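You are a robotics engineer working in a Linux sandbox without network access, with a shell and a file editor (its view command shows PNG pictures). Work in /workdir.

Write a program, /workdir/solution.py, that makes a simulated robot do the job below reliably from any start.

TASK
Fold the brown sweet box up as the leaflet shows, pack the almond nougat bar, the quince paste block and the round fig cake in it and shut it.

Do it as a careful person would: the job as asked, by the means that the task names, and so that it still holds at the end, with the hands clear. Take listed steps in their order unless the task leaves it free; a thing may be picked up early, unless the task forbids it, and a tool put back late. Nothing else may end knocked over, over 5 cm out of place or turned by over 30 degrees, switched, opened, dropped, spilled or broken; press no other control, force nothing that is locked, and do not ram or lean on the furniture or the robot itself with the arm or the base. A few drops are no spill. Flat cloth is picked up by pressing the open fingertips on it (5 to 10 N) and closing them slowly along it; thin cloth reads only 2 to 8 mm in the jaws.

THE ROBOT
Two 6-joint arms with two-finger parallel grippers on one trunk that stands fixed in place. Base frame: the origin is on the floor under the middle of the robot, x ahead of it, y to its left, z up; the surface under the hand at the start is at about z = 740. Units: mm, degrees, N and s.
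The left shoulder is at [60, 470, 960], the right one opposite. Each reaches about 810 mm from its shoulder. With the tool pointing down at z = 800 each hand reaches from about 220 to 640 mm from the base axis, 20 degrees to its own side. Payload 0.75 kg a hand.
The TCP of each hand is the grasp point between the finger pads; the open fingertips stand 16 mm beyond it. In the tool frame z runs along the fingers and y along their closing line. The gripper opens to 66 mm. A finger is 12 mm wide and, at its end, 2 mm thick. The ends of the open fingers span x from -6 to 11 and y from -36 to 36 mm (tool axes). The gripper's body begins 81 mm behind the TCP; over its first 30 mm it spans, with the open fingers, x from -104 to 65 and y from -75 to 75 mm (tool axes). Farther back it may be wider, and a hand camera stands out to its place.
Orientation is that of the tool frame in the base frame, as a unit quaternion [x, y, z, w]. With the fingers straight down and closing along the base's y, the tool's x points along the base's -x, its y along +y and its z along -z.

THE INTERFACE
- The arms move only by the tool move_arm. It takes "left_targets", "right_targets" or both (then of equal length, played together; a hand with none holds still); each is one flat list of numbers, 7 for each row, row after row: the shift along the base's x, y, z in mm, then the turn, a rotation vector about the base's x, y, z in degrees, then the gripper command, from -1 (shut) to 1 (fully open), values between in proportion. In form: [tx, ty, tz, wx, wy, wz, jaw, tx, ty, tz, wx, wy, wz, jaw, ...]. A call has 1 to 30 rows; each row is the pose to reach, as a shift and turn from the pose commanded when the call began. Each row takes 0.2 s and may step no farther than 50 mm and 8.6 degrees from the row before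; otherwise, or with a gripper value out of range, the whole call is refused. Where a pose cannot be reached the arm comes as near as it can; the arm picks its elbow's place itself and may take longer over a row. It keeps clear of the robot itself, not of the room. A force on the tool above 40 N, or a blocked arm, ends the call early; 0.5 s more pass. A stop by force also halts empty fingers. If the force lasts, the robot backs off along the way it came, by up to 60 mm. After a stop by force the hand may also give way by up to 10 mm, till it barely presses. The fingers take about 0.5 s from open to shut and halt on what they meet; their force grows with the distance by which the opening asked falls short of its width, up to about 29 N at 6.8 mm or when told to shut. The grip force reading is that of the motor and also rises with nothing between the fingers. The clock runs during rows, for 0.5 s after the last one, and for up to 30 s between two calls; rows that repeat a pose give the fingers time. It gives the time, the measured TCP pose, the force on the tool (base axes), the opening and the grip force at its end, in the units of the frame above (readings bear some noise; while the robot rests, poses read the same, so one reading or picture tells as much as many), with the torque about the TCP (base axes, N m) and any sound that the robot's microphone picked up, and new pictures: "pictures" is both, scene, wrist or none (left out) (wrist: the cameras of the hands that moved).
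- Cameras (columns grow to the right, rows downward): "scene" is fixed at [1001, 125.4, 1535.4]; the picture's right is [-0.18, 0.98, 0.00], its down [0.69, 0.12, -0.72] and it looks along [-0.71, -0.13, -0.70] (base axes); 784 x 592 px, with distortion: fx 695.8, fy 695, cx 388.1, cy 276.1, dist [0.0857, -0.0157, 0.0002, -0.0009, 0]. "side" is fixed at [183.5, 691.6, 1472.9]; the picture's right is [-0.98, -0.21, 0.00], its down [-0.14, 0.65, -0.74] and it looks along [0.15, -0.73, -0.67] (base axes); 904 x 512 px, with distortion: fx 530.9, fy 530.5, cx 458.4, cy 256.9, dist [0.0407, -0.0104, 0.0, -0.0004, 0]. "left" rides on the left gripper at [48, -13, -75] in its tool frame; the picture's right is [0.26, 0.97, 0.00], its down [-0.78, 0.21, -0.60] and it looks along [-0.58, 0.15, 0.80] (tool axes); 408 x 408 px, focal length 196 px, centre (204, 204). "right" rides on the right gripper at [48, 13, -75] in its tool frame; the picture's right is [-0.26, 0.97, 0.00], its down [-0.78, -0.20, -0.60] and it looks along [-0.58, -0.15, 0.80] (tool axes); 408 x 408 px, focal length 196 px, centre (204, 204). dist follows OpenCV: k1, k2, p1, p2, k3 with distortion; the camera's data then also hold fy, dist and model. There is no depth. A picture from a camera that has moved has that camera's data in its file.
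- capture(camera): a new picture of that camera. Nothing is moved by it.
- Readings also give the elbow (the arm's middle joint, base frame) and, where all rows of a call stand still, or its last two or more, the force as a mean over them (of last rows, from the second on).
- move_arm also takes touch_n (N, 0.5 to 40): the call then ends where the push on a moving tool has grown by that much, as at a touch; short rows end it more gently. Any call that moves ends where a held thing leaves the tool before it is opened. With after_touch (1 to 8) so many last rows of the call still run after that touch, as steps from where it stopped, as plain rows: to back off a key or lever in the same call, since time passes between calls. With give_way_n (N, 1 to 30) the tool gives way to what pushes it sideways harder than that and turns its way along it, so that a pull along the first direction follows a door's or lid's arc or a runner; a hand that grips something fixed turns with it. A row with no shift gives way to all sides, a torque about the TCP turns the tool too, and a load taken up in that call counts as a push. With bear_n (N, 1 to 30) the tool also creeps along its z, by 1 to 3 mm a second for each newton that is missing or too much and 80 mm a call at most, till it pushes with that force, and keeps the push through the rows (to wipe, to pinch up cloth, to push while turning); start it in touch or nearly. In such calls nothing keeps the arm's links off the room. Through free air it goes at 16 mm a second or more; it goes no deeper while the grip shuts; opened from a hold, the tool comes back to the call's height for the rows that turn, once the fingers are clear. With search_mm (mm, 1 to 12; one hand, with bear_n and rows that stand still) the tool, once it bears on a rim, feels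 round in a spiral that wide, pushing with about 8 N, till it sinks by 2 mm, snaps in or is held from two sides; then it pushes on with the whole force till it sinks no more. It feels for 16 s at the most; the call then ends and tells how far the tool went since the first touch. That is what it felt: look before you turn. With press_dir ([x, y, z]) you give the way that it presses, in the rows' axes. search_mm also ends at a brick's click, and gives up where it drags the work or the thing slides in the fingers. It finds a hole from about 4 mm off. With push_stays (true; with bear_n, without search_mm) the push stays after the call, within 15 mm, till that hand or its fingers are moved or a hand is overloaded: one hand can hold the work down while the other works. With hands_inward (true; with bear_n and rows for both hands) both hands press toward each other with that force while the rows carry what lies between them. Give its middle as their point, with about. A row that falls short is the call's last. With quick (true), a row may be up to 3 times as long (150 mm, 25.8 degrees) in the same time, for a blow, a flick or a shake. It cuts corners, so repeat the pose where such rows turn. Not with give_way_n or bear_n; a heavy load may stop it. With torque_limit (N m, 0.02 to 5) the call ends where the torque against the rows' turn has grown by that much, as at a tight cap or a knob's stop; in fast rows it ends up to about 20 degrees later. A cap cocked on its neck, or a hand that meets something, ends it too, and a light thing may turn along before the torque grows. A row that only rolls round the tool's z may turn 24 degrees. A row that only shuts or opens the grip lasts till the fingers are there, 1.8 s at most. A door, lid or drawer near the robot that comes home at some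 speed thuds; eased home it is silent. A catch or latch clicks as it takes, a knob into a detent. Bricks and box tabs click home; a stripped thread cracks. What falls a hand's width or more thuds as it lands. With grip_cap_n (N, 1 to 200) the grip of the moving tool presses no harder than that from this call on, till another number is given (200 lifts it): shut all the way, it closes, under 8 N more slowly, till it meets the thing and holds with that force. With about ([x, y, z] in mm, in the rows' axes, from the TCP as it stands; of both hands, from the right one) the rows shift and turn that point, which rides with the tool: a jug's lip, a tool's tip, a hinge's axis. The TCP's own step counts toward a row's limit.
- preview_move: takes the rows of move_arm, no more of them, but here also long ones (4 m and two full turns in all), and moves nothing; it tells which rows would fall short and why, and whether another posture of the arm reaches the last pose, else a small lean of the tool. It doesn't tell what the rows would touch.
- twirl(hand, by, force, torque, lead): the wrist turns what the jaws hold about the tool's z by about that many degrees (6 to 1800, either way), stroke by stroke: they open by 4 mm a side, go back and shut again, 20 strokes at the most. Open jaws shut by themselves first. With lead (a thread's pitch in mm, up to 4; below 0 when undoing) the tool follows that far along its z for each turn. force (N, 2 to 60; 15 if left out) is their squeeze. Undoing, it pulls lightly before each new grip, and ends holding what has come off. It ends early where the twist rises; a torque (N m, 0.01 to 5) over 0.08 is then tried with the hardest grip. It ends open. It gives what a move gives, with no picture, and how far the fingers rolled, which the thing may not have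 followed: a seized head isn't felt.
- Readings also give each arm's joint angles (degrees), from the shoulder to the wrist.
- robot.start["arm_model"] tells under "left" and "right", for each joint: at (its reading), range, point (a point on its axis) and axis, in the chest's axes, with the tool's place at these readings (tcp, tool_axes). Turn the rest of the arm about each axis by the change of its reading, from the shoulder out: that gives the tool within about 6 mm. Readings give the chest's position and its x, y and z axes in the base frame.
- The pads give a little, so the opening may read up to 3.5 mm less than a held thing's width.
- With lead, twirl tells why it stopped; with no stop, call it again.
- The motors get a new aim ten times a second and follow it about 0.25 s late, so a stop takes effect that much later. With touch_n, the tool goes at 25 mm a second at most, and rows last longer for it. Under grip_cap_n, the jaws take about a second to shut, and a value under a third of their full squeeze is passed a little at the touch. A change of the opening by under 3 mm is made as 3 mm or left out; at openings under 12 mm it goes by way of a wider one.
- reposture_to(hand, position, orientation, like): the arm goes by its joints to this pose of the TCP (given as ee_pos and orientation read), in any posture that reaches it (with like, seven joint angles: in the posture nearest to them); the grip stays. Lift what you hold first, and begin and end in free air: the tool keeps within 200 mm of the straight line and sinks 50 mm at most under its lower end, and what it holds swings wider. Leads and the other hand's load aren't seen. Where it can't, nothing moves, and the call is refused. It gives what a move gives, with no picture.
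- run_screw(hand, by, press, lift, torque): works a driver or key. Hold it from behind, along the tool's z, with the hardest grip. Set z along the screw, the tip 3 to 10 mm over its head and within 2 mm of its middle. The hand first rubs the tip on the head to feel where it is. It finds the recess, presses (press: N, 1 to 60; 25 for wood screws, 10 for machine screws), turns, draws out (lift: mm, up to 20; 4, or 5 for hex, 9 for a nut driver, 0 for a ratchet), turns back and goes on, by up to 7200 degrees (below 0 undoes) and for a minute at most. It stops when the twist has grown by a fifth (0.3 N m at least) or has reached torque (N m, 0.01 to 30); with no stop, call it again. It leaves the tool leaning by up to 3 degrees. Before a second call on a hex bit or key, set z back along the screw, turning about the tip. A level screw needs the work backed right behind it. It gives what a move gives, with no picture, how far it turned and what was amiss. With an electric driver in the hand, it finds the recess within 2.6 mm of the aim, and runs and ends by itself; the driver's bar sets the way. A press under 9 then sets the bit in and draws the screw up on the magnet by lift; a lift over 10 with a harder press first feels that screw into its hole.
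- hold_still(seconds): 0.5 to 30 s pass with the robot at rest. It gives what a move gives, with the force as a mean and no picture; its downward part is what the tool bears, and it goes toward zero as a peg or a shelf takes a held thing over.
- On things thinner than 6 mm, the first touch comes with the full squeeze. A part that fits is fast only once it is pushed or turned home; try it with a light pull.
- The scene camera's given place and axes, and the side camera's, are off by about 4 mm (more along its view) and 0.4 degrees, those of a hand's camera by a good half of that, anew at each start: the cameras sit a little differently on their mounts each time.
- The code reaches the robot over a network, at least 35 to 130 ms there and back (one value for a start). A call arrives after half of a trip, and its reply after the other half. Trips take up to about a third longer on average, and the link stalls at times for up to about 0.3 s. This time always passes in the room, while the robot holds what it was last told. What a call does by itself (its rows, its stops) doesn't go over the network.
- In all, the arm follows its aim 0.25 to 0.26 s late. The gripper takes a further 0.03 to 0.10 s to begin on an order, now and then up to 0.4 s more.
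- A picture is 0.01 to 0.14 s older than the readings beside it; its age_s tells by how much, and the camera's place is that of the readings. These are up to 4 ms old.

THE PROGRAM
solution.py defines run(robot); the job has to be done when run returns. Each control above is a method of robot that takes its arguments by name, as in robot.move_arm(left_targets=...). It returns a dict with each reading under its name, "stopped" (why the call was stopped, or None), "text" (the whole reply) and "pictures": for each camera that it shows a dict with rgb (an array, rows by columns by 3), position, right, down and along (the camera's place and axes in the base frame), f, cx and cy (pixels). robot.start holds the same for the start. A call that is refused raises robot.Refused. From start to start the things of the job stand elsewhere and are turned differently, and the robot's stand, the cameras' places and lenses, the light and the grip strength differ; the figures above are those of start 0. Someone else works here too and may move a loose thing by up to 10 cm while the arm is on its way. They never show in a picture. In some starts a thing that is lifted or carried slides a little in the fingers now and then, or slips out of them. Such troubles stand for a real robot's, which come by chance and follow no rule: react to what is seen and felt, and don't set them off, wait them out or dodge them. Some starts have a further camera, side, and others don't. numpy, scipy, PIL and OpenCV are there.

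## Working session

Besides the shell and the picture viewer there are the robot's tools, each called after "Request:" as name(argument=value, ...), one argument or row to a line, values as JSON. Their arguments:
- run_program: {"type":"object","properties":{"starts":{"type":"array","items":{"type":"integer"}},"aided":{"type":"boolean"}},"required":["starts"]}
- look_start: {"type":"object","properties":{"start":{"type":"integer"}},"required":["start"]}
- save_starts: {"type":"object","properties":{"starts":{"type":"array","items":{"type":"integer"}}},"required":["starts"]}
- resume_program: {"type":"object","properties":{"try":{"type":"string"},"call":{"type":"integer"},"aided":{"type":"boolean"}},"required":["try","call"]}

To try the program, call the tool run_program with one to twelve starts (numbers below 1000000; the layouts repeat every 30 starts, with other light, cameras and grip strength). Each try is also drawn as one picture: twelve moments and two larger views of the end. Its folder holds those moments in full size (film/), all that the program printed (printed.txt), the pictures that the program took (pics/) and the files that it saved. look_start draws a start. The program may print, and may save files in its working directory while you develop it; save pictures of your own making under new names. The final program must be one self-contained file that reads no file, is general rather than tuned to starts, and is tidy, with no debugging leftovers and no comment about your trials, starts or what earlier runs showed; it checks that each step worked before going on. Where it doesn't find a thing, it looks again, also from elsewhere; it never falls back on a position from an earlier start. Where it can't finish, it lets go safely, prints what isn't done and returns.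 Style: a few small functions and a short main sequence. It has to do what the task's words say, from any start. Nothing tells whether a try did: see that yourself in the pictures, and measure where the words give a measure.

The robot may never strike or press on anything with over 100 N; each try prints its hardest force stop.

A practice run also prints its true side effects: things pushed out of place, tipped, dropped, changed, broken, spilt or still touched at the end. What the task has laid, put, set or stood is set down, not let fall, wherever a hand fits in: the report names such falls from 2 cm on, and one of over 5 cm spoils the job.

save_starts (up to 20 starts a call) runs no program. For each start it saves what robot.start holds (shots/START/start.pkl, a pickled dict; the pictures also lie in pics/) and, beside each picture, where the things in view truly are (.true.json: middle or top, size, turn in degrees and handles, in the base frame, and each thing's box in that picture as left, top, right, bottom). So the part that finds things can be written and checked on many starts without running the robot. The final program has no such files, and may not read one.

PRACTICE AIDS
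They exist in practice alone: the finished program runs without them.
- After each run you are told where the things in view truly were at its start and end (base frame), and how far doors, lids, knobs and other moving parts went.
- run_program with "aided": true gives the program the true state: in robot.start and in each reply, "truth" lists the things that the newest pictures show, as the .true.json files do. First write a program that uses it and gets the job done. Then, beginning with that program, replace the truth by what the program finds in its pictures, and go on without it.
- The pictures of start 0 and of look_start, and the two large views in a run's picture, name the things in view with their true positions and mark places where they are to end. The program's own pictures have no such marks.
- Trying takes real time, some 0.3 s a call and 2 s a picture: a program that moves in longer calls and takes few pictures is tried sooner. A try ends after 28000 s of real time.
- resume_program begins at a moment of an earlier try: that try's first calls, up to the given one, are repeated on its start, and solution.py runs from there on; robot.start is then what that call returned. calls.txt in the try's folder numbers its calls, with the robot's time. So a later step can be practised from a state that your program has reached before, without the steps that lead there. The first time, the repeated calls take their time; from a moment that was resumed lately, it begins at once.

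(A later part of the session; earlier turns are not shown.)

Request:
run_program(
  starts=[0,2,9,17],
  aided=true,
)

```text
start 0: the program ran to its end; ended at 443 s after 227 calls; force stops 0; side effects: sweet box back is still touched; picture: runs/044_start0/film.png
truly, at the start (base frame, mm): brown sweet box middle [370.0, -94.0, 741.0], turned 21.0 degrees; almond nougat bar middle [261.0, -377.0, 750.0], turned -141.0 degrees; brown sweet box inside top [369.0, -93.0, 743.0], turned 21.0 degrees; quince paste block middle [409.0, -382.0, 751.0], turned -111.0 degrees; round fig cake middle [471.0, 348.0, 751.0], turned 112.0 degrees; brown sweet box back wall middle [325.0, 21.0, 741.0], turned to -0.0 degrees (shut 90.0, open 0.0); brown sweet box right back ear middle [435.0, 63.0, 741.0], turned to 0.0 degrees (shut 90.0, open 0.0); brown sweet box lid middle [282.0, 131.0, 741.0], turned to 0.0 degrees (shut 90.0, open 0.0); brown sweet box right lid wing middle [381.0, 173.0, 741.0], turned to 0.0 degrees (shut 90.0, open 0.0); brown sweet box left back ear middle [215.0, -23.0, 741.0], turned to 0.0 degrees (shut 90.0, open 0.0); brown sweet box left lid wing middle [180.0, 95.0, 741.0], turned to 0.0 degrees (shut 90.0, open 0.0); brown sweet box right side middle [480.0, -51.0, 741.0], turned to 0.0 degrees (shut 90.0, open 0.0); brown sweet box lid flap middle [241.0, 236.0, 741.0], turned to 0.0 degrees (shut 90.0, open 0.0); brown sweet box left front ear middle [304.0, -251.0, 741.0], turned to -0.0 degrees (shut 90.0, open 0.0); brown sweet box inner wall middle [436.0, -264.0, 741.0], turned to -0.0 degrees (shut 90.0, open 0.0); brown sweet box left side middle [260.0, -137.0, 741.0], turned to 0.0 degrees (shut 90.0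, open 0.0)
truly, at the end (base frame, mm): brown sweet box middle [398.0, -7.0, 742.0], turned 2.0 degrees; almond nougat bar middle [278.0, -451.0, 750.0], turned -141.0 degrees; brown sweet box inside top [398.0, -5.0, 743.0], turned 2.0 degrees; quince paste block middle [411.0, -417.0, 751.0], turned -111.0 degrees; round fig cake middle [517.0, 386.0, 751.0], turned 113.0 degrees; brown sweet box back wall middle [393.0, 116.0, 741.0], turned to 0.1 degrees (shut 90.0, open 0.0); brown sweet box wall top middle [404.0, -160.0, 742.0], turned to 0.1 degrees (shut 90.0, open 0.0); brown sweet box inner wall middle [406.0, -189.0, 742.0], turned to 0.5 degrees (shut 90.0, open 0.0); brown sweet box front wall middle [403.0, -130.0, 742.0], turned to -0.5 degrees (shut 90.0, open 0.0); brown sweet box right back ear middle [461.0, 92.0, 772.0], turned to 85.3 degrees (shut 90.0, open 0.0); brown sweet box lid middle [388.0, 234.0, 742.0], turned to 0.2 degrees (shut 90.0, open 0.0); brown sweet box right front ear middle [470.0, -104.0, 773.0], turned to 76.6 degrees (shut 90.0, open 0.0); brown sweet box left front ear middle [285.0, -134.0, 742.0], turned to 0.0 degrees (shut 90.0, open 0.0); brown sweet box left back ear middle [275.0, 111.0, 742.0], turned to 0.7 degrees (shut 90.0, open 0.0); brown sweet box right lid wing middle [496.0, 242.0, 742.0], turned to 0.1 degrees (shut 90.0, open 0.0); brown sweet box left lid wing middle [280.0, 233.0, 742.0], turned to 0.1 degrees (shut 90.0, open 0.0)
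truly, parts that move: brown sweet box back wall turns from 90 (shut) to 0 (open) degrees: -0 at the start, -0.2 to 0.2 on the way, 0.1 at the end; brown sweet box right back ear turns from 90 (shut) to 0 (open) degrees: 0 at the start, -49.7 to 149.8 on the way, 85.3 at the end; brown sweet box lid turns from 90 (shut) to 0 (open) degrees: 0 at the start, 0 to 0.3 on the way, 0.2 at the end; brown sweet box right lid wing turns from 90 (shut) to 0 (open) degrees: 0 at the start, 0 to 0.1 on the way, 0.1 at the end; brown sweet box left back ear turns from 90 (shut) to 0 (open) degrees: 0 at the start, 0 to 0.7 on the way, 0.7 at the end; brown sweet box left lid wing turns from 90 (shut) to 0 (open) degrees: 0 at the start, 0 to 0.1 on the way, 0.1 at the end; brown sweet box right side turns from 90 (shut) to 0 (open) degrees: 0 at the start, 0 to 152.5 on the way, 80.8 at the end; brown sweet box lid flap turns from 90 (shut) to 0 (open) degrees: 0 at the start, 0 to 0 on the way, 0 at the end
Traceback (most recent call last):
  File "/workdir/dev/lib.py", line 80, in guard
    try: f(g)
         ~^^^
  File "/workdir/dev/lib.py", line 195, in pipeline
    try: f(*a); break
         ~^^^^
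  File "/workdir/src/e_fold.py", line 171, in front_wall
    at = self.swing(self.fronter, -96.5 * Y, -Y, 112, X, -1)
  File "/workdir/src/e_fold.py", line 107, in swing
    self.feel_edge(arm)
    ~~~~~~~~~~~~~~^^^^^
  File "/workdir/src/e_fold.py", line 120, in feel_edge
    raise Failed("the finger slipped off the edge")
lib.Failed: the finger slipped off the edge

start 2: the program ran to its end; ended at 717 s after 349 calls; force stops 0; side effects: none; picture: runs/044_start2/film.png
truly, at the start (base frame, mm): brown sweet box middle [344.0, -84.0, 741.0], turned 18.0 degrees; almond nougat bar middle [308.0, -445.0, 750.0], turned -64.0 degrees; brown sweet box inside top [344.0, -82.0, 743.0], turned 18.0 degrees; quince paste block middle [460.0, -530.0, 751.0], turned -109.0 degrees; round fig cake middle [426.0, 467.0, 751.0], turned 80.0 degrees; brown sweet box inner wall middle [400.0, -258.0, 741.0], turned to -0.0 degrees (shut 90.0, open 0.0); brown sweet box wall top middle [391.0, -230.0, 741.0], turned to -0.0 degrees (shut 90.0, open 0.0); brown sweet box front wall middle [382.0, -201.0, 741.0], turned to -0.0 degrees (shut 90.0, open 0.0); brown sweet box back wall middle [306.0, 34.0, 741.0], turned to -0.0 degrees (shut 90.0, open 0.0); brown sweet box left front ear middle [269.0, -237.0, 741.0], turned to -0.0 degrees (shut 90.0, open 0.0); brown sweet box right back ear middle [419.0, 69.0, 741.0], turned to 0.0 degrees (shut 90.0, open 0.0); brown sweet box lid middle [270.0, 146.0, 741.0], turned to 0.0 degrees (shut 90.0, open 0.0); brown sweet box right side middle [457.0, -48.0, 741.0], turned to 0.0 degrees (shut 90.0, open 0.0); brown sweet box right front ear middle [494.0, -165.0, 741.0], turned to -0.0 degrees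 (shut 90.0, open 0.0); brown sweet box right lid wing middle [372.0, 182.0, 741.0], turned to 0.0 degrees (shut 90.0, open 0.0); brown sweet box left back ear middle [194.0, -3.0, 741.0], turned to 0.0 degrees (shut 90.0, open 0.0)
truly, at the end (base frame, mm): brown sweet box middle [379.0, 6.0, 741.0], turned -2.0 degrees; almond nougat bar middle [409.0, 7.0, 753.0], turned -91.0 degrees; brown sweet box inside top [379.0, 8.0, 743.0], turned -2.0 degrees; quince paste block middle [346.0, -23.0, 754.0], turned -92.0 degrees; round fig cake middle [351.0, 57.0, 754.0], turned 78.0 degrees; brown sweet box left back ear middle [320.0, 101.0, 768.0], turned to 89.6 degrees (shut 90.0, open 0.0); brown sweet box back wall middle [382.0, 103.0, 768.0], turned to 89.1 degrees (shut 90.0, open 0.0); brown sweet box wall top middle [375.0, -88.0, 795.0], turned to 84.0 degrees (shut 90.0, open 0.0); brown sweet box front wall middle [375.0, -91.0, 768.0], turned to 89.6 degrees (shut 90.0, open 0.0); brown sweet box right back ear middle [444.0, 97.0, 768.0], turned to 89.6 degrees (shut 90.0, open 0.0); brown sweet box inner wall middle [375.0, -84.0, 769.0], turned to 96.4 degrees (shut 90.0, open 0.0); brown sweet box lid flap middle [376.0, -80.0, 766.0], turned to 85.7 degrees (shut 90.0, open 0.0); brown sweet box right front ear middle [438.0, -90.0, 768.0], turned to 89.6 degrees (shut 90.0, open 0.0); brown sweet box lid middle [379.0, 12.0, 791.0], turned to 92.9 degrees (shut 90.0, open 0.0); brown sweet box left lid wing middle [293.0, 12.0, 770.0], turned to 92.8 degrees (shut 90.0, open 0.0); brown sweet box left side middle [287.0, 9.0, 768.0], turned to 89.5 degrees (shut 90.0, open 0.0)
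truly, parts that move: brown sweet box inner wall turns from 90 (shut) to 0 (open) degrees: -0 at the start, -0 to 111.6 on the way, 96.4 at the end; brown sweet box wall top turns from 90 (shut) to 0 (open) degrees: -0 at the start, -0 to 96.7 on the way, 84 at the end; brown sweet box front wall turns from 90 (shut) to 0 (open) degrees: -0 at the start, -0.1 to 92.6 on the way, 89.6 at the end; brown sweet box back wall turns from 90 (shut) to 0 (open) degrees: -0 at the start, -0.2 to 90.5 on the way, 89.1 at the end; brown sweet box left front ear turns from 90 (shut) to 0 (open) degrees: -0 at the start, -47.1 to 137.5 on the way, 89.7 at the end; brown sweet box right back ear turns from 90 (shut) to 0 (open) degrees: 0 at the start, -45.3 to 148.6 on the way, 89.6 at the end; brown sweet box lid turns from 90 (shut) to 0 (open) degrees: 0 at the start, -3.1 to 92.9 on the way, 92.9 at the end; brown sweet box right side turns from 90 (shut) to 0 (open) degrees: 0 at the start, 0 to 151.4 on the way, 89.5 at the end

start 9: the program ran to its end; ended at 27 s after 26 calls; force stops 0; side effects: none; picture: runs/044_start9/film.png
truly, at the start (base frame, mm): brown sweet box middle [445.0, 35.0, 741.0], turned 155.0 degrees; almond nougat bar middle [319.0, -450.0, 750.0], turned 106.0 degrees; brown sweet box inside top [444.0, 33.0, 743.0], turned 155.0 degrees; quince paste block middle [468.0, -480.0, 751.0], turned -117.0 degrees; round fig cake middle [516.0, 361.0, 751.0], turned -169.0 degrees; brown sweet box lid middle [343.0, -184.0, 741.0], turned to 0.0 degrees (shut 90.0, open 0.0); brown sweet box right side middle [337.0, 84.0, 741.0], turned to 0.0 degrees (shut 90.0, open 0.0); brown sweet box left lid wing middle [440.0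, -233.0, 741.0], turned to 0.0 degrees (shut 90.0, open 0.0); brown sweet box lid flap middle [296.0, -287.0, 741.0], turned to 0.0 degrees (shut 90.0, open 0.0); brown sweet box right back ear middle [286.0, -27.0, 741.0], turned to 0.0 degrees (shut 90.0, open 0.0); brown sweet box right lid wing middle [244.0, -142.0, 741.0], turned to 0.0 degrees (shut 90.0, open 0.0); brown sweet box back wall middle [393.0, -77.0, 741.0], turned to -0.0 degrees (shut 90.0, open 0.0); brown sweet box right front ear middle [389.0, 195.0, 741.0], turned to -0.0 degrees (shut 90.0, open 0.0); brown sweet box left back ear middle [500.0, -126.0, 741.0], turned to 0.0 degrees (shut 90.0, open 0.0); brown sweet box front wall middle [496.0, 146.0, 741.0], turned to -0.0 degrees (shut 90.0, open 0.0); brown sweet box wall top middle [509.0, 174.0, 741.0], turned to -0.0 degrees (shut 90.0, open 0.0)
truly, at the end (base frame, mm): brown sweet box middle [445.0, 35.0, 741.0], turned 155.0 degrees; almond nougat bar middle [319.0, -450.0, 750.0], turned 106.0 degrees; brown sweet box inside top [444.0, 33.0, 743.0], turned 155.0 degrees; quince paste block middle [468.0, -480.0, 751.0], turned -117.0 degrees; round fig cake middle [516.0, 361.0, 751.0], turned -169.0 degrees; brown sweet box lid middle [343.0, -184.0, 741.0], turned to 0.0 degrees (shut 90.0, open 0.0); brown sweet box back wall middle [393.0, -77.0, 741.0], turned to -0.0 degrees (shut 90.0, open 0.0); brown sweet box right lid wing middle [244.0, -142.0, 741.0], turned to 0.0 degrees (shut 90.0, open 0.0); brown sweet box left lid wing middle [440.0, -233.0, 741.0], turned to 0.0 degrees (shut 90.0, open 0.0); brown sweet box right back ear middle [286.0, -27.0, 741.0], turned to 0.0 degrees (shut 90.0, open 0.0); brown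 sweet box lid flap middle [296.0, -287.0, 741.0], turned to 0.0 degrees (shut 90.0, open 0.0); brown sweet box left back ear middle [500.0, -126.0, 741.0], turned to 0.0 degrees (shut 90.0, open 0.0); brown sweet box right front ear middle [389.0, 195.0, 741.0], turned to -0.0 degrees (shut 90.0, open 0.0); brown sweet box right side middle [337.0, 84.0, 741.0], turned to 0.0 degrees (shut 90.0, open 0.0); brown sweet box left side middle [552.0, -15.0, 741.0], turned to 0.0 degrees (shut 90.0, open 0.0); brown sweet box inner wall middle [521.0, 200.0, 741.0], turned to -0.0 degrees (shut 90.0, open 0.0)
truly, parts that move: brown sweet box lid turns from 90 (shut) to 0 (open) degrees: 0 at the start, 0 to 0 on the way, 0 at the end; brown sweet box right side turns from 90 (shut) to 0 (open) degrees: 0 at the start, 0 to 0 on the way, 0 at the end; brown sweet box left lid wing turns from 90 (shut) to 0 (open) degrees: 0 at the start, 0 to 0 on the way, 0 at the end; brown sweet box lid flap turns from 90 (shut) to 0 (open) degrees: 0 at the start, 0 to 0 on the way, 0 at the end; brown sweet box right back ear turns from 90 (shut) to 0 (open) degrees: 0 at the start, 0 to 0 on the way, 0 at the end; brown sweet box right lid wing turns from 90 (shut) to 0 (open) degrees: 0 at the start, 0 to 0 on the way, 0 at the end; brown sweet box back wall turns from 90 (shut) to 0 (open) degrees: -0 at the start, -0 to -0 on the way, -0 at the end; brown sweet box right front ear turns from 90 (shut) to 0 (open) degrees: -0 at the start, -0 to -0 on the way, -0 at the end
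le "/workdir/src/d_motion.py", line 113, in move
    reply = self.send({arm: r[first:first + 30] for arm, r in rows.items()}, **options)
  File "/workdir/dev/lib.py", line 43, in send
    r=super().send(rows,**o); s.n+=1; s.time=r['time_s']
  File "/workdir/src/d_motion.py", line 121, in send
    reply = self.robot.move_arm(**targets, **options)
           ~~~~~~~~~~~~^^
Refused: row 1 steps farther than a row can; nothing moved

start 17: the program ran to its end; ended at 834 s after 409 calls; force stops 0; side effects: none; picture: runs/044_start17/film.png
truly, at the start (base frame, mm): brown sweet box middle [440.0, -121.0, 741.0], turned -8.0 degrees; almond nougat bar middle [538.0, -438.0, 750.0], turned 111.0 degrees; brown sweet box inside top [440.0, -120.0, 743.0], turned -8.0 degrees; quince paste block middle [650.0, -253.0, 751.0], turned 44.0 degrees; round fig cake middle [446.0, 367.0, 751.0], turned 61.0 degrees; brown sweet box left back ear middle [342.0, 17.0, 741.0], turned to 0.0 degrees (shut 90.0, open 0.0); brown sweet box inner wall middle [413.0, -302.0, 741.0], turned to -0.0 degrees (shut 90.0, open 0.0); brown sweet box wall top middle [418.0, -273.0, 741.0], turned to -0.0 degrees (shut 90.0, open 0.0); brown sweet box front wall middle [422.0, -243.0, 741.0], turned to -0.0 degrees (shut 90.0, open 0.0); brown sweet box left lid wing middle [370.0, 137.0, 741.0], turned to 0.0 degrees (shut 90.0, open 0.0); brown sweet box back wall middle [458.0, 0.0, 741.0], turned to -0.0 degrees (shut 90.0, open 0.0); brown sweet box left front ear middle [305.0, -225.0, 741.0], turned to -0.0 degrees (shut 90.0, open 0.0); brown sweet box lid middle [476.0, 117.0, 741.0], turned to 0.0 degrees (shut 90.0, open 0.0); brown sweet box right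 front ear middle [539.0, -260.0, 741.0], turned to -0.0 degrees (shut 90.0, open 0.0); brown sweet box left side middle [323.0, -104.0, 741.0], turned to 0.0 degrees (shut 90.0, open 0.0); brown sweet box right side middle [557.0, -139.0, 741.0], turned to 0.0 degrees (shut 90.0, open 0.0)
truly, at the end (base frame, mm): brown sweet box middle [368.0, 2.0, 741.0], turned 0.0 degrees; almond nougat bar middle [399.0, 4.0, 753.0], turned 90.0 degrees; brown sweet box inside top [368.0, 3.0, 743.0], turned 0.0 degrees; quince paste block middle [334.0, -24.0, 754.0], turned 92.0 degrees; round fig cake middle [336.0, 52.0, 754.0], turned 59.0 degrees; brown sweet box wall top middle [368.0, -92.0, 795.0], turned to 86.9 degrees (shut 90.0, open 0.0); brown sweet box back wall middle [368.0, 99.0, 768.0], turned to 87.7 degrees (shut 90.0, open 0.0); brown sweet box front wall middle [368.0, -95.0, 768.0], turned to 89.5 degrees (shut 90.0, open 0.0); brown sweet box left back ear middle [305.0, 95.0, 768.0], turned to 89.5 degrees (shut 90.0, open 0.0); brown sweet box inner wall middle [368.0, -89.0, 769.0], turned to 93.5 degrees (shut 90.0, open 0.0); brown sweet box lid flap middle [368.0, -84.0, 766.0], turned to 84.1 degrees (shut 90.0, open 0.0); brown sweet box right back ear middle [430.0, 95.0, 768.0], turned to 89.5 degrees (shut 90.0, open 0.0); brown sweet box right front ear middle [430.0, -92.0, 768.0], turned to 89.6 degrees (shut 90.0, open 0.0); brown sweet box lid middle [368.0, 9.0, 791.0], turned to 94.3 degrees (shut 90.0, open 0.0); brown sweet box left lid wing middle [281.0, 6.0, 770.0], turned to 90.7 degrees (shut 90.0, open 0.0); brown sweet box left side middle [276.0, 2.0, 768.0], turned to 89.6 degrees (shut 90.0, open 0.0)
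truly, parts that move: brown sweet box left back ear turns from 90 (shut) to 0 (open) degrees: 0 at the start, -49.5 to 147.3 on the way, 89.5 at the end; brown sweet box inner wall turns from 90 (shut) to 0 (open) degrees: -0 at the start, -0 to 115.4 on the way, 93.5 at the end; brown sweet box wall top turns from 90 (shut) to 0 (open) degrees: -0 at the start, -0 to 96.6 on the way, 86.9 at the end; brown sweet box front wall turns from 90 (shut) to 0 (open) degrees: -0 at the start, -1 to 93.8 on the way, 89.5 at the end; brown sweet box left lid wing turns from 90 (shut) to 0 (open) degrees: 0 at the start, 0 to 155.8 on the way, 90.7 at the end; brown sweet box back wall turns from 90 (shut) to 0 (open) degrees: -0 at the start, -0.4 to 90.5 on the way, 87.7 at the end; brown sweet box left front ear turns from 90 (shut) to 0 (open) degrees: -0 at the start, -49.5 to 137.2 on the way, 89.6 at the end; brown sweet box lid turns from 90 (shut) to 0 (open) degrees: 0 at the start, -3.2 to 94.3 on the way, 94.3 at the end
```

```bash
cd /workdir
cat > dev/e.sh <<'E'
#!/bin/bash
# usage: e.sh run_dir_glob [pattern] [width]
for d in /workdir/runs/$1*; do echo "== $d"; grep -E "${2:-STEP|LOOK|SNAP|FIND|Error|Fail|reach|heard|stop}" $d/log.txt | sed "s/'//g; s/\.0,/,/g; s/ w=[0-9]*\]/]/; s/  */ /g" | cut -c1-${3:-200}; done
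E
bash dev/e.sh 044_start0 | head -90; tail -12 runs/044_start9/log.txt | head -3; grep -v "^ " runs/044_start9/log.txt | cut -c1-200 | tail -12
```

```text
== /workdir/runs/044_start0
[0 t=0] STEP 0 finding the blank
[8 t=7.2] LOOK box [370.2 -93.3 20.9] err [ 0.4 0.6 -0.4] 
[12 t=12.1] LOOK box [370. -92.4 20.9] err [ 0.2 1.5 -0.4] 
[16 t=15.7] LOOK box [370.5 -92. 20.9] err [ 0.8 1.9 -0.4] 
[20 t=19.8] LOOK box [370.3 -92.6 20.9] err [ 0.6 1.4 -0.4] 
[25 t=27.3] LOOK box [368.3 -93.8 20.8] err [-1.3 0.3 -0.4] 
[29 t=32.2] LOOK box [368.5 -95. 20.9] err [-1.1 -0.9 -0.4] 
[33 t=36.0] LOOK box [369.4 -95.6 20.9] err [-0.2 -1.5 -0.3] 
[37 t=40.0] LOOK box [369.1 -95.7 20.9] err [-0.5 -1.7 -0.3] 
[38 t=45.0] STEP 1 finding the sweets
[54 t=63.4] FIND fig 9 [472. 345.] 0 0.89 err [ 1. -3. 0. 751. 0.]
[54 t=63.4] FIND fig 9 [ 285. -355.] 0 0.39 err [-186. -703. 0. 751. 0.]
[54 t=63.4] FIND paste 9 [465. 347.] 142.5 0.21 err [ 56. 729. 73.5 751. 0. ]
[54 t=63.4] FIND paste 9 [ 408. -384.] 70.0 0.84 err [ -1. -2. 1. 751. 0.]
[54 t=63.4] FIND nougat 9 [449. 358.] 150.0 0.29 err [188. 735. -69. 750. 0.]
[54 t=63.4] FIND nougat 9 [ 260. -377.] 40.0 0.82 err [ -1. 0. 1. 750. 0.]
[54 t=63.4] STEP 2 setting the round fig cake aside
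[56 t=68.3] FIND fig [left] [474. 344.] 0 0.83 err [ 3. -4. 0. 751. 0.]
[67 t=87.1] FIND fig [left] [521.5 381. ] 0 0.82 err [ 4.5 -5. 0. 751. 0. ]
[67 t=87.1] STEP 3 setting the quince paste block aside
[69 t=92.8] FIND paste [right] [ 409. -384.] 67.5 0.79 err [ 0. -2. -1.5 751. 0. ]
[81 t=117.9] FIND paste [right] [ 408. -420.7] 67.5 0.77 err [ -3. -3.7 -1.5 751. 0. ]
[81 t=117.9] STEP 4 setting the almond nougat bar aside
[83 t=121.2] FIND nougat [right] [ 261. -377.] 40.0 0.82 err [ 0. 0. 1. 750. 0.]
[94 t=141.1] FIND nougat [right] [ 276.6 -452. ] 37.5 0.84 err [ -1.4 -1. -1.5 750. 0. ]
[94 t=141.1] STEP 5 raising the far side wall
[100 t=152.4] LOOK box [ 363.8 -121.2 6. ] err [-0.9 -1.8 -0.3] 
[106 t=159.5] LOOK box [ 359. -118.1 1.2] err [-0.9 -1.5 -0.3] 
[110 t=164.2] LOOK box [ 359.3 -117.3 1.2] err [-0.6 -0.8 -0.3] 
[119 t=190.5] SNAP bent [356, -120, 741.0] -1.0 0 {sideR: 152.5, earFR: -49.8, earBR: -49.7}
[124 t=200.5] LOOK box [ 355.4 -121. -0.9] err [-1. -0.8 -0.3] sideR=89/87.7 earFR=-17/-22.3 earBR=-22/-22.3
[124 t=200.5] STEP 6 raising the near side wall
[131 t=218.1] LOOK box [414.7 -3.6 7.7] err [ 0.3 -1. -0.3] sideR=88/87.3 earFR=-17/-22.3 earBR=-22/-22.3
[135 t=222.8] LOOK box [414.4 -3.6 7.6] err [ 0.1 -0.9 -0.3] sideR=88/87.3 earFR=-17/-22.3 earBR=-22/-22.3
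[140 t=239.4] r 19 tip [-111.6 -56.7 4.4] miss [ 1.1 -10.3 -4.3] w 65.9 0.2 F [-6.8 1.3 1.7] ["right hand out of reach, approached as far as the arm can: row 15 (row 15: the arm cant take that pose fr
[140 t=239.4] l 19 tip [38.8 41.7 4.2] miss [-1.2 1.6 0.1] w 49.6 0.1 F [ 9.5 -0.9 22.7] ["right hand out of reach, approached as far as the arm can: row 15 (row 15: the arm cant take that pose from t
[144 t=246.9] SNAP bent [415, -4, 741.0] 9.0 0 {sideR: 87.3, earBR: -22.3, earFR: -22.3}
[149 t=257.2] LOOK box [415.8 -4.4 8.3] err [ 0.3 -0.8 -0.3] sideR=88/87.3 earFR=-18/-22.3 earBR=-22/-22.3 sideL=86/0.0 earFL=-12/0.0 earBL=-4/0.1
[149 t=257.2] STEP 7 turning in the front ears
[156 t=272.6] LOOK box [410.6 -7. 5.6] err [ 0.2 -0.7 -0.3] sideR=88/? earFR=-17/? earBR=-22/-22.3 sideL=86/? earFL=-11/0.0 earBL=-4/0.1
[162 t=280.3] LOOK box [399.3 -5. 2.9] err [ 0.2 -0.8 -0.3] sideR=88/? earFR=-18/-22.3 earBR=-22/-22.3 sideL=86/? earFL=-11/0.0 earBL=-3/0.1
[167 t=289.7] LOOK box [399.1 -5. 2.8] err [ 0.2 -0.9 -0.3] sideR=88/87.2 earFR=-18/-22.3 earBR=-22/-22.3 sideL=86/0.0 earFL=-11/? earBL=-3/0.1
[182 t=334.9] LOOK box [397.4 -6.8 2. ] err [ 0.3 -0.8 -0.2] sideR=88/86.1 earFR=77/76.7 earBR=-22/-22.3 sideL=86/? earFL=78/0.0 earBL=-3/0.7
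[182 t=334.9] STEP 8 turning in the back ears
[187 t=346.6] LOOK box [397.3 -6.9 2. ] err [ 0.4 -0.8 -0.3] sideR=88/86.1 earFR=77/76.7 earBR=-22/? sideL=86/0.0 earFL=78/0.0 earBL=-3/?
[204 t=397.6] LOOK box [397.4 -6.7 2.1] err [ 0.3 -0.8 -0.3] sideR=88/? earFR=77/76.6 earBR=83/85.3 sideL=86/0.0 earFL=78/0.0 earBL=87/0.7
[204 t=397.6] STEP 9 raising the front wall
[208 t=402.9] LOOK box [397.4 -6.6 2.1] err [ 0.2 -0.7 -0.3] sideR=88/? earFR=77/76.6 earBR=83/85.3 sideL=86/? earFL=78/0.0 earBL=87/0.7
[212 t=417.6] Failed the finger slipped off the edge
[214 t=417.6] SNAP failed [397, -6, 742.0] 2.0 0 {front: -0.7, earBR: 85.3, earFR: 76.6, earBL: 0.7}
[217 t=424.4] LOOK box [397.9 -7.4 2.1] err [ 0.1 -0.6 -0.3] sideR=88/? earFR=76/? earBR=83/85.3 sideL=86/? earFL=78/0.0 earBL=87/0.7
[221 t=430.0] LOOK box [398. -7.4 2.1] err [-0.2 -0.6 -0.3] sideR=88/80.8 earFR=76/76.6 earBR=83/85.3 sideL=86/0.0 earFL=77/? earBL=87/0.7
[225 t=442.4] Failed the finger slipped off the edge
[227 t=442.4] SNAP failed [398, -7, 742.0] 2.0 0 {earBR: 85.3, earFR: 76.6, earBL: 0.7}
 raise Failed("the finger slipped off the edge")
lib.Failed: the finger slipped off the edge
    reply = self.send({arm: r[first:first + 30] for arm, r in rows.items()}, **options)
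  File "/workdir/dev/lib.py", line 43, in send
    r=super().send(rows,**o); s.n+=1; s.time=r['time_s']
[9 t=11.7 w=13]   l 16 tip [ 80.8 -42.   83. ] miss [-0.   0.4  0. ] w 66.1 0.0 F [ 0.7 -0.6  1.4]  
[12 t=11.7 w=16] LOOK box [442.7  35.8 155.4] err [-1.8  1.2  0.2] 
[13 t=15.1 w=18]   l 10 tip [171.3 -18.1  75.3] miss [ 0.4 -0.3  0.5] w 66.1 0.3 F [ 0.3 -1.4  1.6]  
[16 t=15.1 w=20] LOOK box [443.8  36.7 155.4] err [-0.8  2.   0.2] 
[17 t=18.9 w=23]   l 12 tip [112.4   2.1  96. ] miss [-0.6  0.2  1.6] w 66.1 0.2 F [-1.7  2.3  1. ]  
[20 t=18.9 w=25] LOOK box [443.7  36.2 155.4] err [-0.9  1.6  0.2] 
[21 t=23.7 w=28]   l 17 tip [ 242.3 -268.   171.6] miss [ 2.7  0.4 -0.8] w 66.1 0.2 F [ 1.7 -1.3 -0.2]  
[22 t=26.1 w=30]   r 9 tip [ 25.2 210.2 141.8] miss [ 1.5  0.9 -2.4] w 66.1 0.1 F [-2.6 -2.6  1.3]  
[25 t=26.1 w=32] LOOK box [444.2  36.6 155.4] err [-0.4  2.   0.3] 
[25 t=26.1 w=33] Traceback (most recent call last):
Refused: row 1 steps farther than a row can; nothing moved
```

View /workdir/runs/044_start2/film.png

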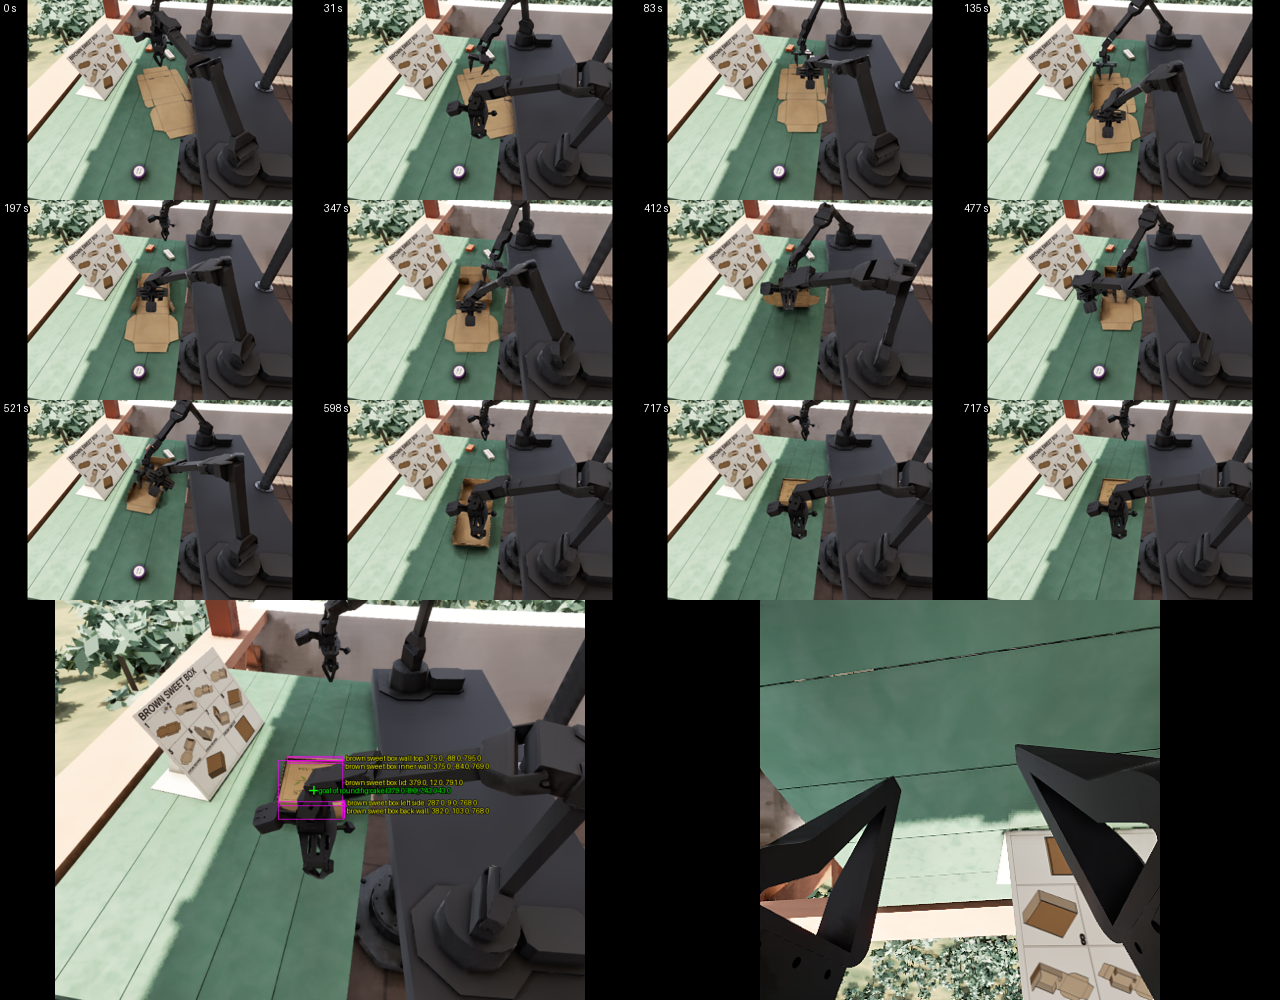

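```bash
cd /workdir && grep -E "^\[1(3[6-9]|4[0-5]) " runs/044_start0/log.txt | cut -c1-520 | grep -v "\]   l "; bash dev/e.sh 044_start2 "STEP|SNAP|Error|Fail|reach|heard|stop" 260 | tail -48
```

```text
[138 t=233.8 w=249]   r 30 tip [-106.8  -60.2   82.7] miss [13.4 -4.3 68.5] w 62.9 0.0 F [0.7 0.1 0. ]  
[139 t=235.8 w=251]   r 7 tip [-121.5  -55.8   13.1] miss [-1.3  0.1 -1.1] w 65.9 0.1 F [0.2 0.8 0.9]  
[140 t=239.4 w=257]   r 19 tip [-111.6  -56.7    4.4] miss [  1.1 -10.3  -4.3] w 65.9 0.2 F [-6.8  1.3  1.7]  ["right hand out of reach, approached as far as the arm can: row 15 (row 15: the arm can't take that pose from this posture; short by 4.0 mm and 2.0 degrees)"]
[141 t=243.1 w=261]   r 15 tip [-81.3 -58.2  57.5] miss [  4.2 -10.4   8.4] w 65.9 0.1 F [-1.2  0.3 -2.8]  
[142 t=246.9 w=265]   r 16 tip [-21.  -70.3  24.7] miss [ -0.7 -22.5  -6. ] w 65.9 0.0 F [-1.9 -2.3  1. ]  
[144 t=246.9 w=271] SNAP bent [415.0, -4.0, 741.0] 9.0 0 {'sideR': 87.3, 'earBR': -22.3, 'earFR': -22.3}
[145 t=255.9 w=274]   r 12 tip [-81.7 -57.1  56.6] miss [-3.8 -9.3  4.5] w 65.9 0.1 F [ 2.2  3.  -2.4]  
== /workdir/runs/044_start2
[0 t=0] STEP 0 finding the blank
[38 t=42.8] STEP 1 finding the sweets
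[54 t=60.6] STEP 2 setting the round fig cake aside
[54 t=60.6] STEP 3 setting the quince paste block aside
[54 t=60.6] STEP 4 setting the almond nougat bar aside
[54 t=60.6] STEP 5 raising the far side wall
[79 t=108.2] SNAP bent [349, -119, 741.0] 0.0 0 {sideR: 151.4, earFR: -45.4, earBR: -45.3}
[84 t=118.0] STEP 6 raising the near side wall
[104 t=164.0] SNAP bent [424, -1, 741.0] 9.0 0 {sideL: 151.6, sideR: 86.7, earFL: -47.1, earBR: -20.2, earBL: -47.1, earFR: -20.3}
[109 t=173.8] STEP 7 turning in the front ears
[136 t=241.8] STEP 8 turning in the back ears
[158 t=302.6] STEP 9 raising the front wall
[170 t=335.5] STEP 10 rolling in the inner wall
[183 t=376.0] r 10 tip [ 1.9 -94.6 5. ] miss [ 1.9 -1.6 -1. ] w 9.2 5.8 F [0.9 2.2 7.5] [heard: click, click]
[183 t=376.0] l 10 tip [ 4.5 137.2 0.7] miss [-0.5 2.7 -2.8] w 49.0 0.0 F [ 0.4 0.6 25. ] [heard: click, click]
[184 t=376.0] SNAP down [398, -7, 741.0] 2.0 0 {front: 89.6, inner: 99, top: 81.4, earFR: 89.6, earFL: 89.6, earBR: 84.7, earBL: 82.9, sideR: 90.4, sideL: 90.3}
[186 t=379.0] STEP 11 raising the back wall
[202 t=416.1] SNAP back [399, -6, 741.0] 2.0 0 {flap: -1.8, back: 90.5, lid: 12.5, sideL: 89.1, sideR: 89.9, earBL: 90.1, earBR: 90, inner: 98.1, front: 89.5, top: 81.1, earFR: 89.6}
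[205 t=431.6] STEP 12 folding the far wing
[224 t=467.6] SNAP bent [375, -129, 742.0] 1.0 0 {wingR: 156.4, flap: 0.7, earBL: 82.7, earBR: 84.5, sideL: 89.1, sideR: 89.9, inner: 98, top: 81.1}
[229 t=477.0] STEP 13 folding the near wing
[248 t=511.5] SNAP bent [398, -237, 742.0] -11.0 0 {wingL: 158.4, wingR: 91.1, flap: 0.7, earBR: 84.4, earBL: 82.7, sideR: 89.9, sideL: 89.1, inner: 98, top: 81.1}
[253 t=520.9] STEP 14 folding the flap
[259 t=536.5] SNAP bent [398, -237, 742.0] -11.0 0 {flap: 119.4, wingR: 91.1, earBR: 84.4, wingL: 92.9, earBL: 82.7, sideR: 89.9, sideL: 89.1, inner: 98, top: 81.1}
[264 t=545.1] STEP 15 bringing the box between the hands
[271 t=561.0] STEP 16 packing the round fig cake
[287 t=593.5] STEP 17 packing the quince paste block
[303 t=624.9] STEP 18 packing the almond nougat bar
[319 t=656.5] STEP 19 raising the lid
[331 t=678.9] SNAP 86 [379, 5, 741.0] -2.0 0 {top: 81.3, front: 89.5, inner: 97.8, back: 90.5, earFR: 89.6, lid: 24.1, earBR: 90.1, earBL: 90.1, wingR: 91.1, wingL: 92.8, sideR: 89.5}
[331 t=678.9] STEP 20 shutting the lid
[333 t=681.6] SNAP 24 [379, 6, 741.0] -2.0 0 {top: 81.3, front: 89.5, inner: 97.8, back: 90.5, lid: 62.6, earFR: 89.6, earBR: 90, earBL: 90, flap: 61.5, wingR: 91.1, wingL: 92.8}
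[336 t=687.6] SNAP flap [379, 6, 741.0] -2.0 0 {flap: 101.9, back: 87.7, top: 81.3, lid: 66.5, earBR: 89.5, earBL: 89.4, inner: 97.8, front: 89.5, earFR: 89.6, wingR: 91.1, wingL: 92.8}
[338 t=691.1] SNAP in [379, 6, 741.0] -2.0 0 {top: 81.3, flap: 101.1, front: 89.5, inner: 97.8, back: 86.9, lid: 83.5, earBR: 89.4, earFR: 89.6, earBL: 89.4, wingR: 91.1, wingL: 92.8}
[342 t=698.1] SNAP pressed [379, 6, 741.0] -2.0 0 {top: 81.3, inner: 97.8, front: 89.5, flap: 87.4, back: 89.3, lid: 92.7, earBR: 89.6, earBL: 89.6, earFR: 89.6, wingR: 91.1, wingL: 92.8}
[345 t=705.1] SNAP top [379, 6, 741.0] -2.0 0 {top: 83.8, inner: 96.6, front: 89.9, back: 89.3, flap: 85.9, lid: 92.8, earBR: 89.6, earBL: 89.6, earFR: 89.6, wingL: 92.8, wingR: 91.1}
[349 t=717.1] SNAP end [379, 6, 741.0] -2.0 0 {earBL: 89.6, back: 89.1, top: 84, front: 89.6, earBR: 89.6, inner: 96.4, flap: 85.7, earFR: 89.6, lid: 92.9, wingL: 92.8, sideL: 89.5}
```

```bash
cd /workdir && bash dev/e.sh 044_start17 "STEP|LOOK|SNAP|Error|Fail|reach|heard|stop|FIND" 250 | tail -78 | sed 's/ t=[0-9.]*//'
```

```text
[54] STEP 2 setting the round fig cake aside
[56] FIND fig [left] [445. 365.] 0 0.83 err [ -1. -2. 0. 751. 0.]
[67] FIND fig [left] [520.5 382. ] 0 0.82 err [ -0.5 -2. 0. 751. 0. ]
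[67] STEP 3 setting the quince paste block aside
[69] FIND paste [right] [ 645. -253.] 45.0 0.87 err [ -5. 0. 1. 751. 0.]
[75] FIND paste [right] [ 671. -212.] 42.5 0.74 err [ -7. -3. -2.5 751. 0. ]
[77] FIND paste [right] [ 674. -208.] 47.5 0.67 err [ -4. 1. 2.5 751. 0. ]
[88] FIND paste [right] [ 612.4 -342.7] 47.5 0.76 err [ -0.6 -0.7 0.5 751. 0. ]
[88] STEP 4 setting the almond nougat bar aside
[88] STEP 5 raising the far side wall
[95] LOOK box [ 401.6 -112.8 2. ] err [-1.1 -0.3 0. ] 
[101] LOOK box [ 366.5 -114. 1.4] err [-0.8 -0.2 0. ] 
[105] LOOK box [ 366.6 -114.1 1.4] err [-0.7 -0.3 -0. ] 
[114] SNAP bent [363, -117, 741.0] -1.0 0 {sideR: 152.9, earFR: -51.1, earBR: -51.0}
[119] LOOK box [ 362.4 -116.9 -0.8] err [-1. -0.4 -0. ] sideR=90/87.7 earFR=-22/-23.1 earBR=-23/-23.1
[119] STEP 6 raising the near side wall
[126] LOOK box [411.3 -9.6 6.5] err [-1.5 -0.6 -0. ] sideR=89/87.3 earFR=-22/-23.1 earBR=-23/-23.1
[132] LOOK box [418.5 -3.6 8.4] err [-1.4 -0.6 0. ] sideR=89/? earFR=-22/-23.1 earBR=-23/-23.1
[136] LOOK box [418.7 -3.7 8.4] err [-1.2 -0.6 -0. ] sideR=89/87.3 earFR=-22/-23.1 earBR=-23/-23.1
[145] SNAP bent [420, -3, 741.0] 9.0 0 {sideR: 87.3, sideL: 152.2, earFL: -49.5, earBR: -23.1, earBL: -49.5, earFR: -23.1}
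[150] LOOK box [418.5 -3.1 8.8] err [-1.4 -0.6 -0.1] sideR=89/87.3 earFR=-22/-23.1 earBR=-23/-23.1 sideL=90/88.4 earFL=-21/-24.5 earBL=-12/-24.5
[150] STEP 7 turning in the front ears
[157] LOOK box [408.8 -5.7 5. ] err [-1.1 -0.7 -0. ] sideR=89/? earFR=-22/-23.1 earBR=-23/-23.1 sideL=90/? earFL=-21/-24.5 earBL=-12/-24.5
[163] LOOK box [399.7 -4.2 3.3] err [-1.3 -0.7 -0. ] sideR=89/? earFR=-22/-23.1 earBR=-23/-23.1 sideL=90/? earFL=-22/-24.5 earBL=-13/-24.5
[168] LOOK box [399.6 -4.2 3.3] err [-1.4 -0.7 -0.1] sideR=89/87.0 earFR=-22/? earBR=-23/-23.1 sideL=89/88.2 earFL=-22/-24.5 earBL=-14/-24.5
[183] LOOK box [399.4 -4.7 3.2] err [-1.8 -0.8 -0.1] sideR=89/? earFR=78/79.7 earBR=-23/-23.1 sideL=89/85.5 earFL=78/78.0 earBL=-13/-24.5
[183] STEP 8 turning in the back ears
[189] LOOK box [397.4 -6.1 1.9] err [-1.6 -0.9 0. ] sideR=88/? earFR=78/79.7 earBR=-23/-23.1 sideL=89/? earFL=78/78.0 earBL=-14/-24.5
[194] LOOK box [397.6 -6.2 2. ] err [-1.3 -0.9 0.1] sideR=88/83.3 earFR=78/79.7 earBR=-23/? sideL=89/85.5 earFL=78/78.0 earBL=-14/?
[211] LOOK box [397. -5.9 2.1] err [-1.6 -0.8 0. ] sideR=88/81.3 earFR=77/79.7 earBR=82/85.5 sideL=89/78.0 earFL=78/78.0 earBL=80/84.1
[211] STEP 9 raising the front wall
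[215] LOOK box [397.2 -5.9 2.1] err [-1.3 -0.9 0. ] sideR=88/? earFR=77/79.7 earBR=82/85.5 sideL=89/? earFL=78/78.0 earBL=80/84.1
[223] STEP 10 rolling in the inner wall
[231] LOOK box [398.2 -5.8 2.4] err [-1.4 -0.7 -0. ] front=47/47.8 top=3/3.7 inner=2/1.4 sideR=88/? earFR=77/85.3 earBR=82/85.4 sideL=89/? earFL=78/85.8 earBL=81/83.9
[236] r 10 tip [ 1. -94.2 5.7] miss [ 1. -1.2 -0.3] w 9.2 6.2 F [-0.5 1.5 8.9] [heard: click, click]
[236] l 10 tip [ 4.8 136.7 3. ] miss [ 0. 2. -0.5] w 49.1 0.0 F [-0.4 -0.1 27.6] [heard: click, click]
[237] SNAP down [400, -5, 741.0] 3.0 0 {front: 89.6, inner: 99.8, top: 80.6, earFR: 89.6, earFL: 89.6, earBR: 85.4, earBL: 83.9, sideR: 90.1, sideL: 89.9}
[239] STEP 11 raising the back wall
[244] LOOK box [398. -7.1 2.4] err [-2. -1.8 -0. ] front=90/89.6 top=81/80.3 inner=98/98.8 sideR=89/90.1 earFR=90/89.6 earBR=82/85.4 sideL=89/89.9 earFL=90/89.6 earBL=82/83.9
[255] SNAP back [400, -6, 741.0] 2.0 0 {flap: -1, back: 90.5, lid: 11.6, sideL: 89.5, sideR: 90, earBL: 90, earBR: 90, inner: 98.8, front: 89.6, top: 80.3, earFR: 89.6}
[258] STEP 12 folding the far wing
[264] LOOK box [ 364. -135.8 -0.9] err [-2.5 -0.8 -0.2] front=90/89.6 top=81/80.4 inner=98/98.8 flap=2/0.7 sideR=89/90.0 earFR=90/89.6 earBR=82/? sideL=89/89.5 earFL=90/? earBL=82/?
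[269] LOOK box [ 364.5 -135.9 -0.9] err [-2.3 -1. -0.2] front=90/? top=81/80.4 inner=98/98.8 flap=2/0.7 sideR=89/90.0 earFR=90/? earBR=82/85.3 sideL=89/89.5 earFL=90/? earBL=83/83.8
[277] SNAP bent [371, -133, 742.0] 1.0 0 {wingR: 159.2, flap: 0.7, earBL: 83.8, earBR: 85.3, sideL: 89.5, sideR: 90, inner: 98.8, top: 80.4}
[282] LOOK box [ 368. -133.8 0.8] err [-2.8 -1. -0.4] front=90/? top=81/80.4 inner=98/98.8 flap=2/0.7 sideR=90/90.0 earFR=90/? earBR=82/85.3 wingR=88/93.1 sideL=89/89.5 earFL=90/? earBL=83/83.8
[282] STEP 13 folding the near wing
[288] LOOK box [ 398. -236.6 -10.1] err [-2.8 -1.1 -0.2] front=90/? top=81/80.4 inner=98/98.8 flap=2/0.7 sideR=90/90.0 earFR=90/? earBR=82/85.3 wingR=88/93.1 sideL=89/89.5 earFL=90/? earBL=83/83.8
[293] LOOK box [ 397.4 -236.7 -10.1] err [-3.3 -1.1 -0.2] front=90/? top=81/80.4 inner=98/? flap=2/0.7 sideR=90/90.0 earFR=90/? earBR=82/85.3 wingR=91/93.1 sideL=89/89.5 earFL=90/? earBL=83/83.8
[301] SNAP bent [400, -235, 742.0] -10.0 0 {wingL: 155.8, wingR: 93.1, flap: 0.7, earBR: 85.2, earBL: 83.8, sideR: 90, sideL: 89.5, inner: 98.8, top: 80.4}
[306] LOOK box [ 396.6 -236.2 -10.5] err [-3.1 -1.1 -0.2] front=90/? top=81/80.4 inner=98/98.8 flap=2/0.7 sideR=90/90.0 earFR=90/? earBR=82/85.2 wingR=91/93.1 sideL=89/89.5 earFL=90/? earBL=83/83.8 wingL=92/91.2
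[306] STEP 14 folding the flap
[312] SNAP bent [400, -235, 742.0] -10.0 0 {flap: 115.1, wingR: 93, earBR: 85.2, earBL: 83.8, wingL: 91.2, sideR: 90, sideL: 89.4, inner: 98.8}
[317] LOOK box [ 395.8 -236.7 -10.7] err [-3.9 -1.6 -0.4] front=90/? top=81/? inner=98/98.8 flap=68/66.2 sideR=90/90.0 earFR=90/? earBR=82/85.2 wingR=91/93.0 sideL=89/89.4 earFL=90/? earBL=83/83.8 wingL=92/91.2
[317] STEP 15 bringing the box between the hands
[324] LOOK box [378.6 4.2 1. ] err [-0.1 -1.1 0.4] front=90/89.6 top=81/80.4 inner=98/98.8 flap=67/65.9 sideR=90/90.0 earFR=90/? earBR=82/? wingR=91/93.0 sideL=89/89.4 earFL=90/89.6 earBL=83/83.6 wingL=92/91.1
[330] LOOK box [366.1 0.5 0.4] err [-1.1 -1.3 -0. ] front=90/89.6 top=81/80.4 inner=98/98.8 flap=67/65.9 sideR=90/90.0 earFR=90/89.6 earBR=82/? wingR=91/93.0 sideL=89/89.4 earFL=90/89.6 earBL=83/83.6 wingL=92/91.1
[330] STEP 16 packing the round fig cake
[333] LOOK box [365.3 0.8 0.4] err [-2.1 -1. 0. ] front=90/89.6 top=81/80.4 inner=98/98.8 flap=67/65.9 sideR=90/? earFR=90/89.6 earBR=82/85.0 wingR=92/93.0 sideL=89/? earFL=90/? earBL=83/83.6 wingL=93/91.1
[335] FIND fig [left] [519.5 382. ] 0 0.84 err [ -1.5 -2. 0. 751. 0. ]
[346] FIND fig [left] [334. 51.1] 0 0.79 err [ -2. -0.9 0. 754. 0. ]
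[346] STEP 17 packing the quince paste block
[349] LOOK box [365.3 0.8 0.4] err [-2.1 -1. 0. ] front=90/89.6 top=81/80.4 inner=98/98.8 flap=67/65.9 sideR=90/? earFR=90/89.6 earBR=82/85.0 wingR=92/93.0 sideL=89/? earFL=90/? earBL=83/83.6 wingL=93/91.1
[351] FIND paste [right] [ 609.4 -343.7] 45.0 0.9 err [ -3.6 -1.7 -2. 751. 0. ]
[362] FIND paste [right] [331.5 -24.9] 92.5 0.79 err [ -1.5 -0.9 0.5 754. 0. ]
[362] STEP 18 packing the almond nougat bar
[365] LOOK box [365.4 0.8 0.4] err [-1.9 -1.1 0.1] front=90/89.6 top=81/80.4 inner=98/98.8 flap=67/65.9 sideR=90/? earFR=90/89.6 earBR=82/85.0 wingR=92/93.0 sideL=89/? earFL=90/? earBL=83/83.6 wingL=93/91.1
[367] FIND nougat [right] [ 535. -438.] 110.0 0.9 err [ -3. 0. -1. 750. 0.]
[378] FIND nougat [right] [396.4 9.5] 90.0 0.7 err [ -1.6 4.5 -1. 753. 0. ]
[378] STEP 19 raising the lid
[384] LOOK box [365.6 0.2 0.3] err [-1.7 -1.6 -0.1] front=90/89.6 top=81/80.4 inner=98/98.8 flap=66/65.9 sideR=90/90.0 earFR=90/89.6 earBR=82/85.0 wingR=92/93.0 sideL=89/89.4 earFL=90/? earBL=83/? wingL=93/91.1
[391] SNAP 86 [368, 1, 741.0] 0.0 0 {top: 80.6, front: 89.6, inner: 98.5, back: 90.5, earFR: 89.6, lid: 22.5, earBR: 90.1, earBL: 90.1, wingR: 93, wingL: 91.1, sideR: 89.9}
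[391] STEP 20 shutting the lid
[393] SNAP 24 [368, 1, 741.0] 0.0 0 {top: 80.6, front: 89.6, inner: 98.5, back: 90.5, earFR: 89.6, lid: 61.6, earBR: 90, earBL: 90, flap: 60.5, wingR: 93, wingL: 91.1}
[396] SNAP flap [368, 1, 741.0] 0.0 0 {flap: 101.8, back: 88.9, top: 80.6, lid: 64, earBR: 89.5, earBL: 89.5, inner: 98.5, front: 89.5, earFR: 89.6, wingR: 93, wingL: 91.1}
[398] SNAP in [368, 2, 741.0] 0.0 0 {top: 80.6, flap: 94.2, front: 89.5, inner: 98.5, back: 86.9, lid: 83.7, earBR: 89.4, earFR: 89.6, earBL: 89.4, wingR: 92.6, wingL: 90.7}
[402] SNAP pressed [368, 2, 741.0] 0.0 0 {top: 80.6, inner: 98.5, front: 89.5, flap: 85.7, back: 87.9, lid: 94.2, earBR: 89.5, earBL: 89.8, earFR: 89.6, wingR: 92.6, wingL: 90.7}
[405] SNAP top [368, 2, 741.0] 0.0 0 {top: 86.7, inner: 93.8, front: 90.3, back: 87.7, flap: 84, lid: 94.3, earBR: 89.5, earBL: 89.5, earFR: 89.8, wingR: 92.6, wingL: 90.7}
[409] SNAP end [368, 2, 741.0] 0.0 0 {top: 86.9, back: 87.7, front: 89.5, earBL: 89.5, inner: 93.5, flap: 84.1, earBR: 89.5, earFR: 89.6, lid: 94.3, wingL: 90.7, sideL: 89.6}
```

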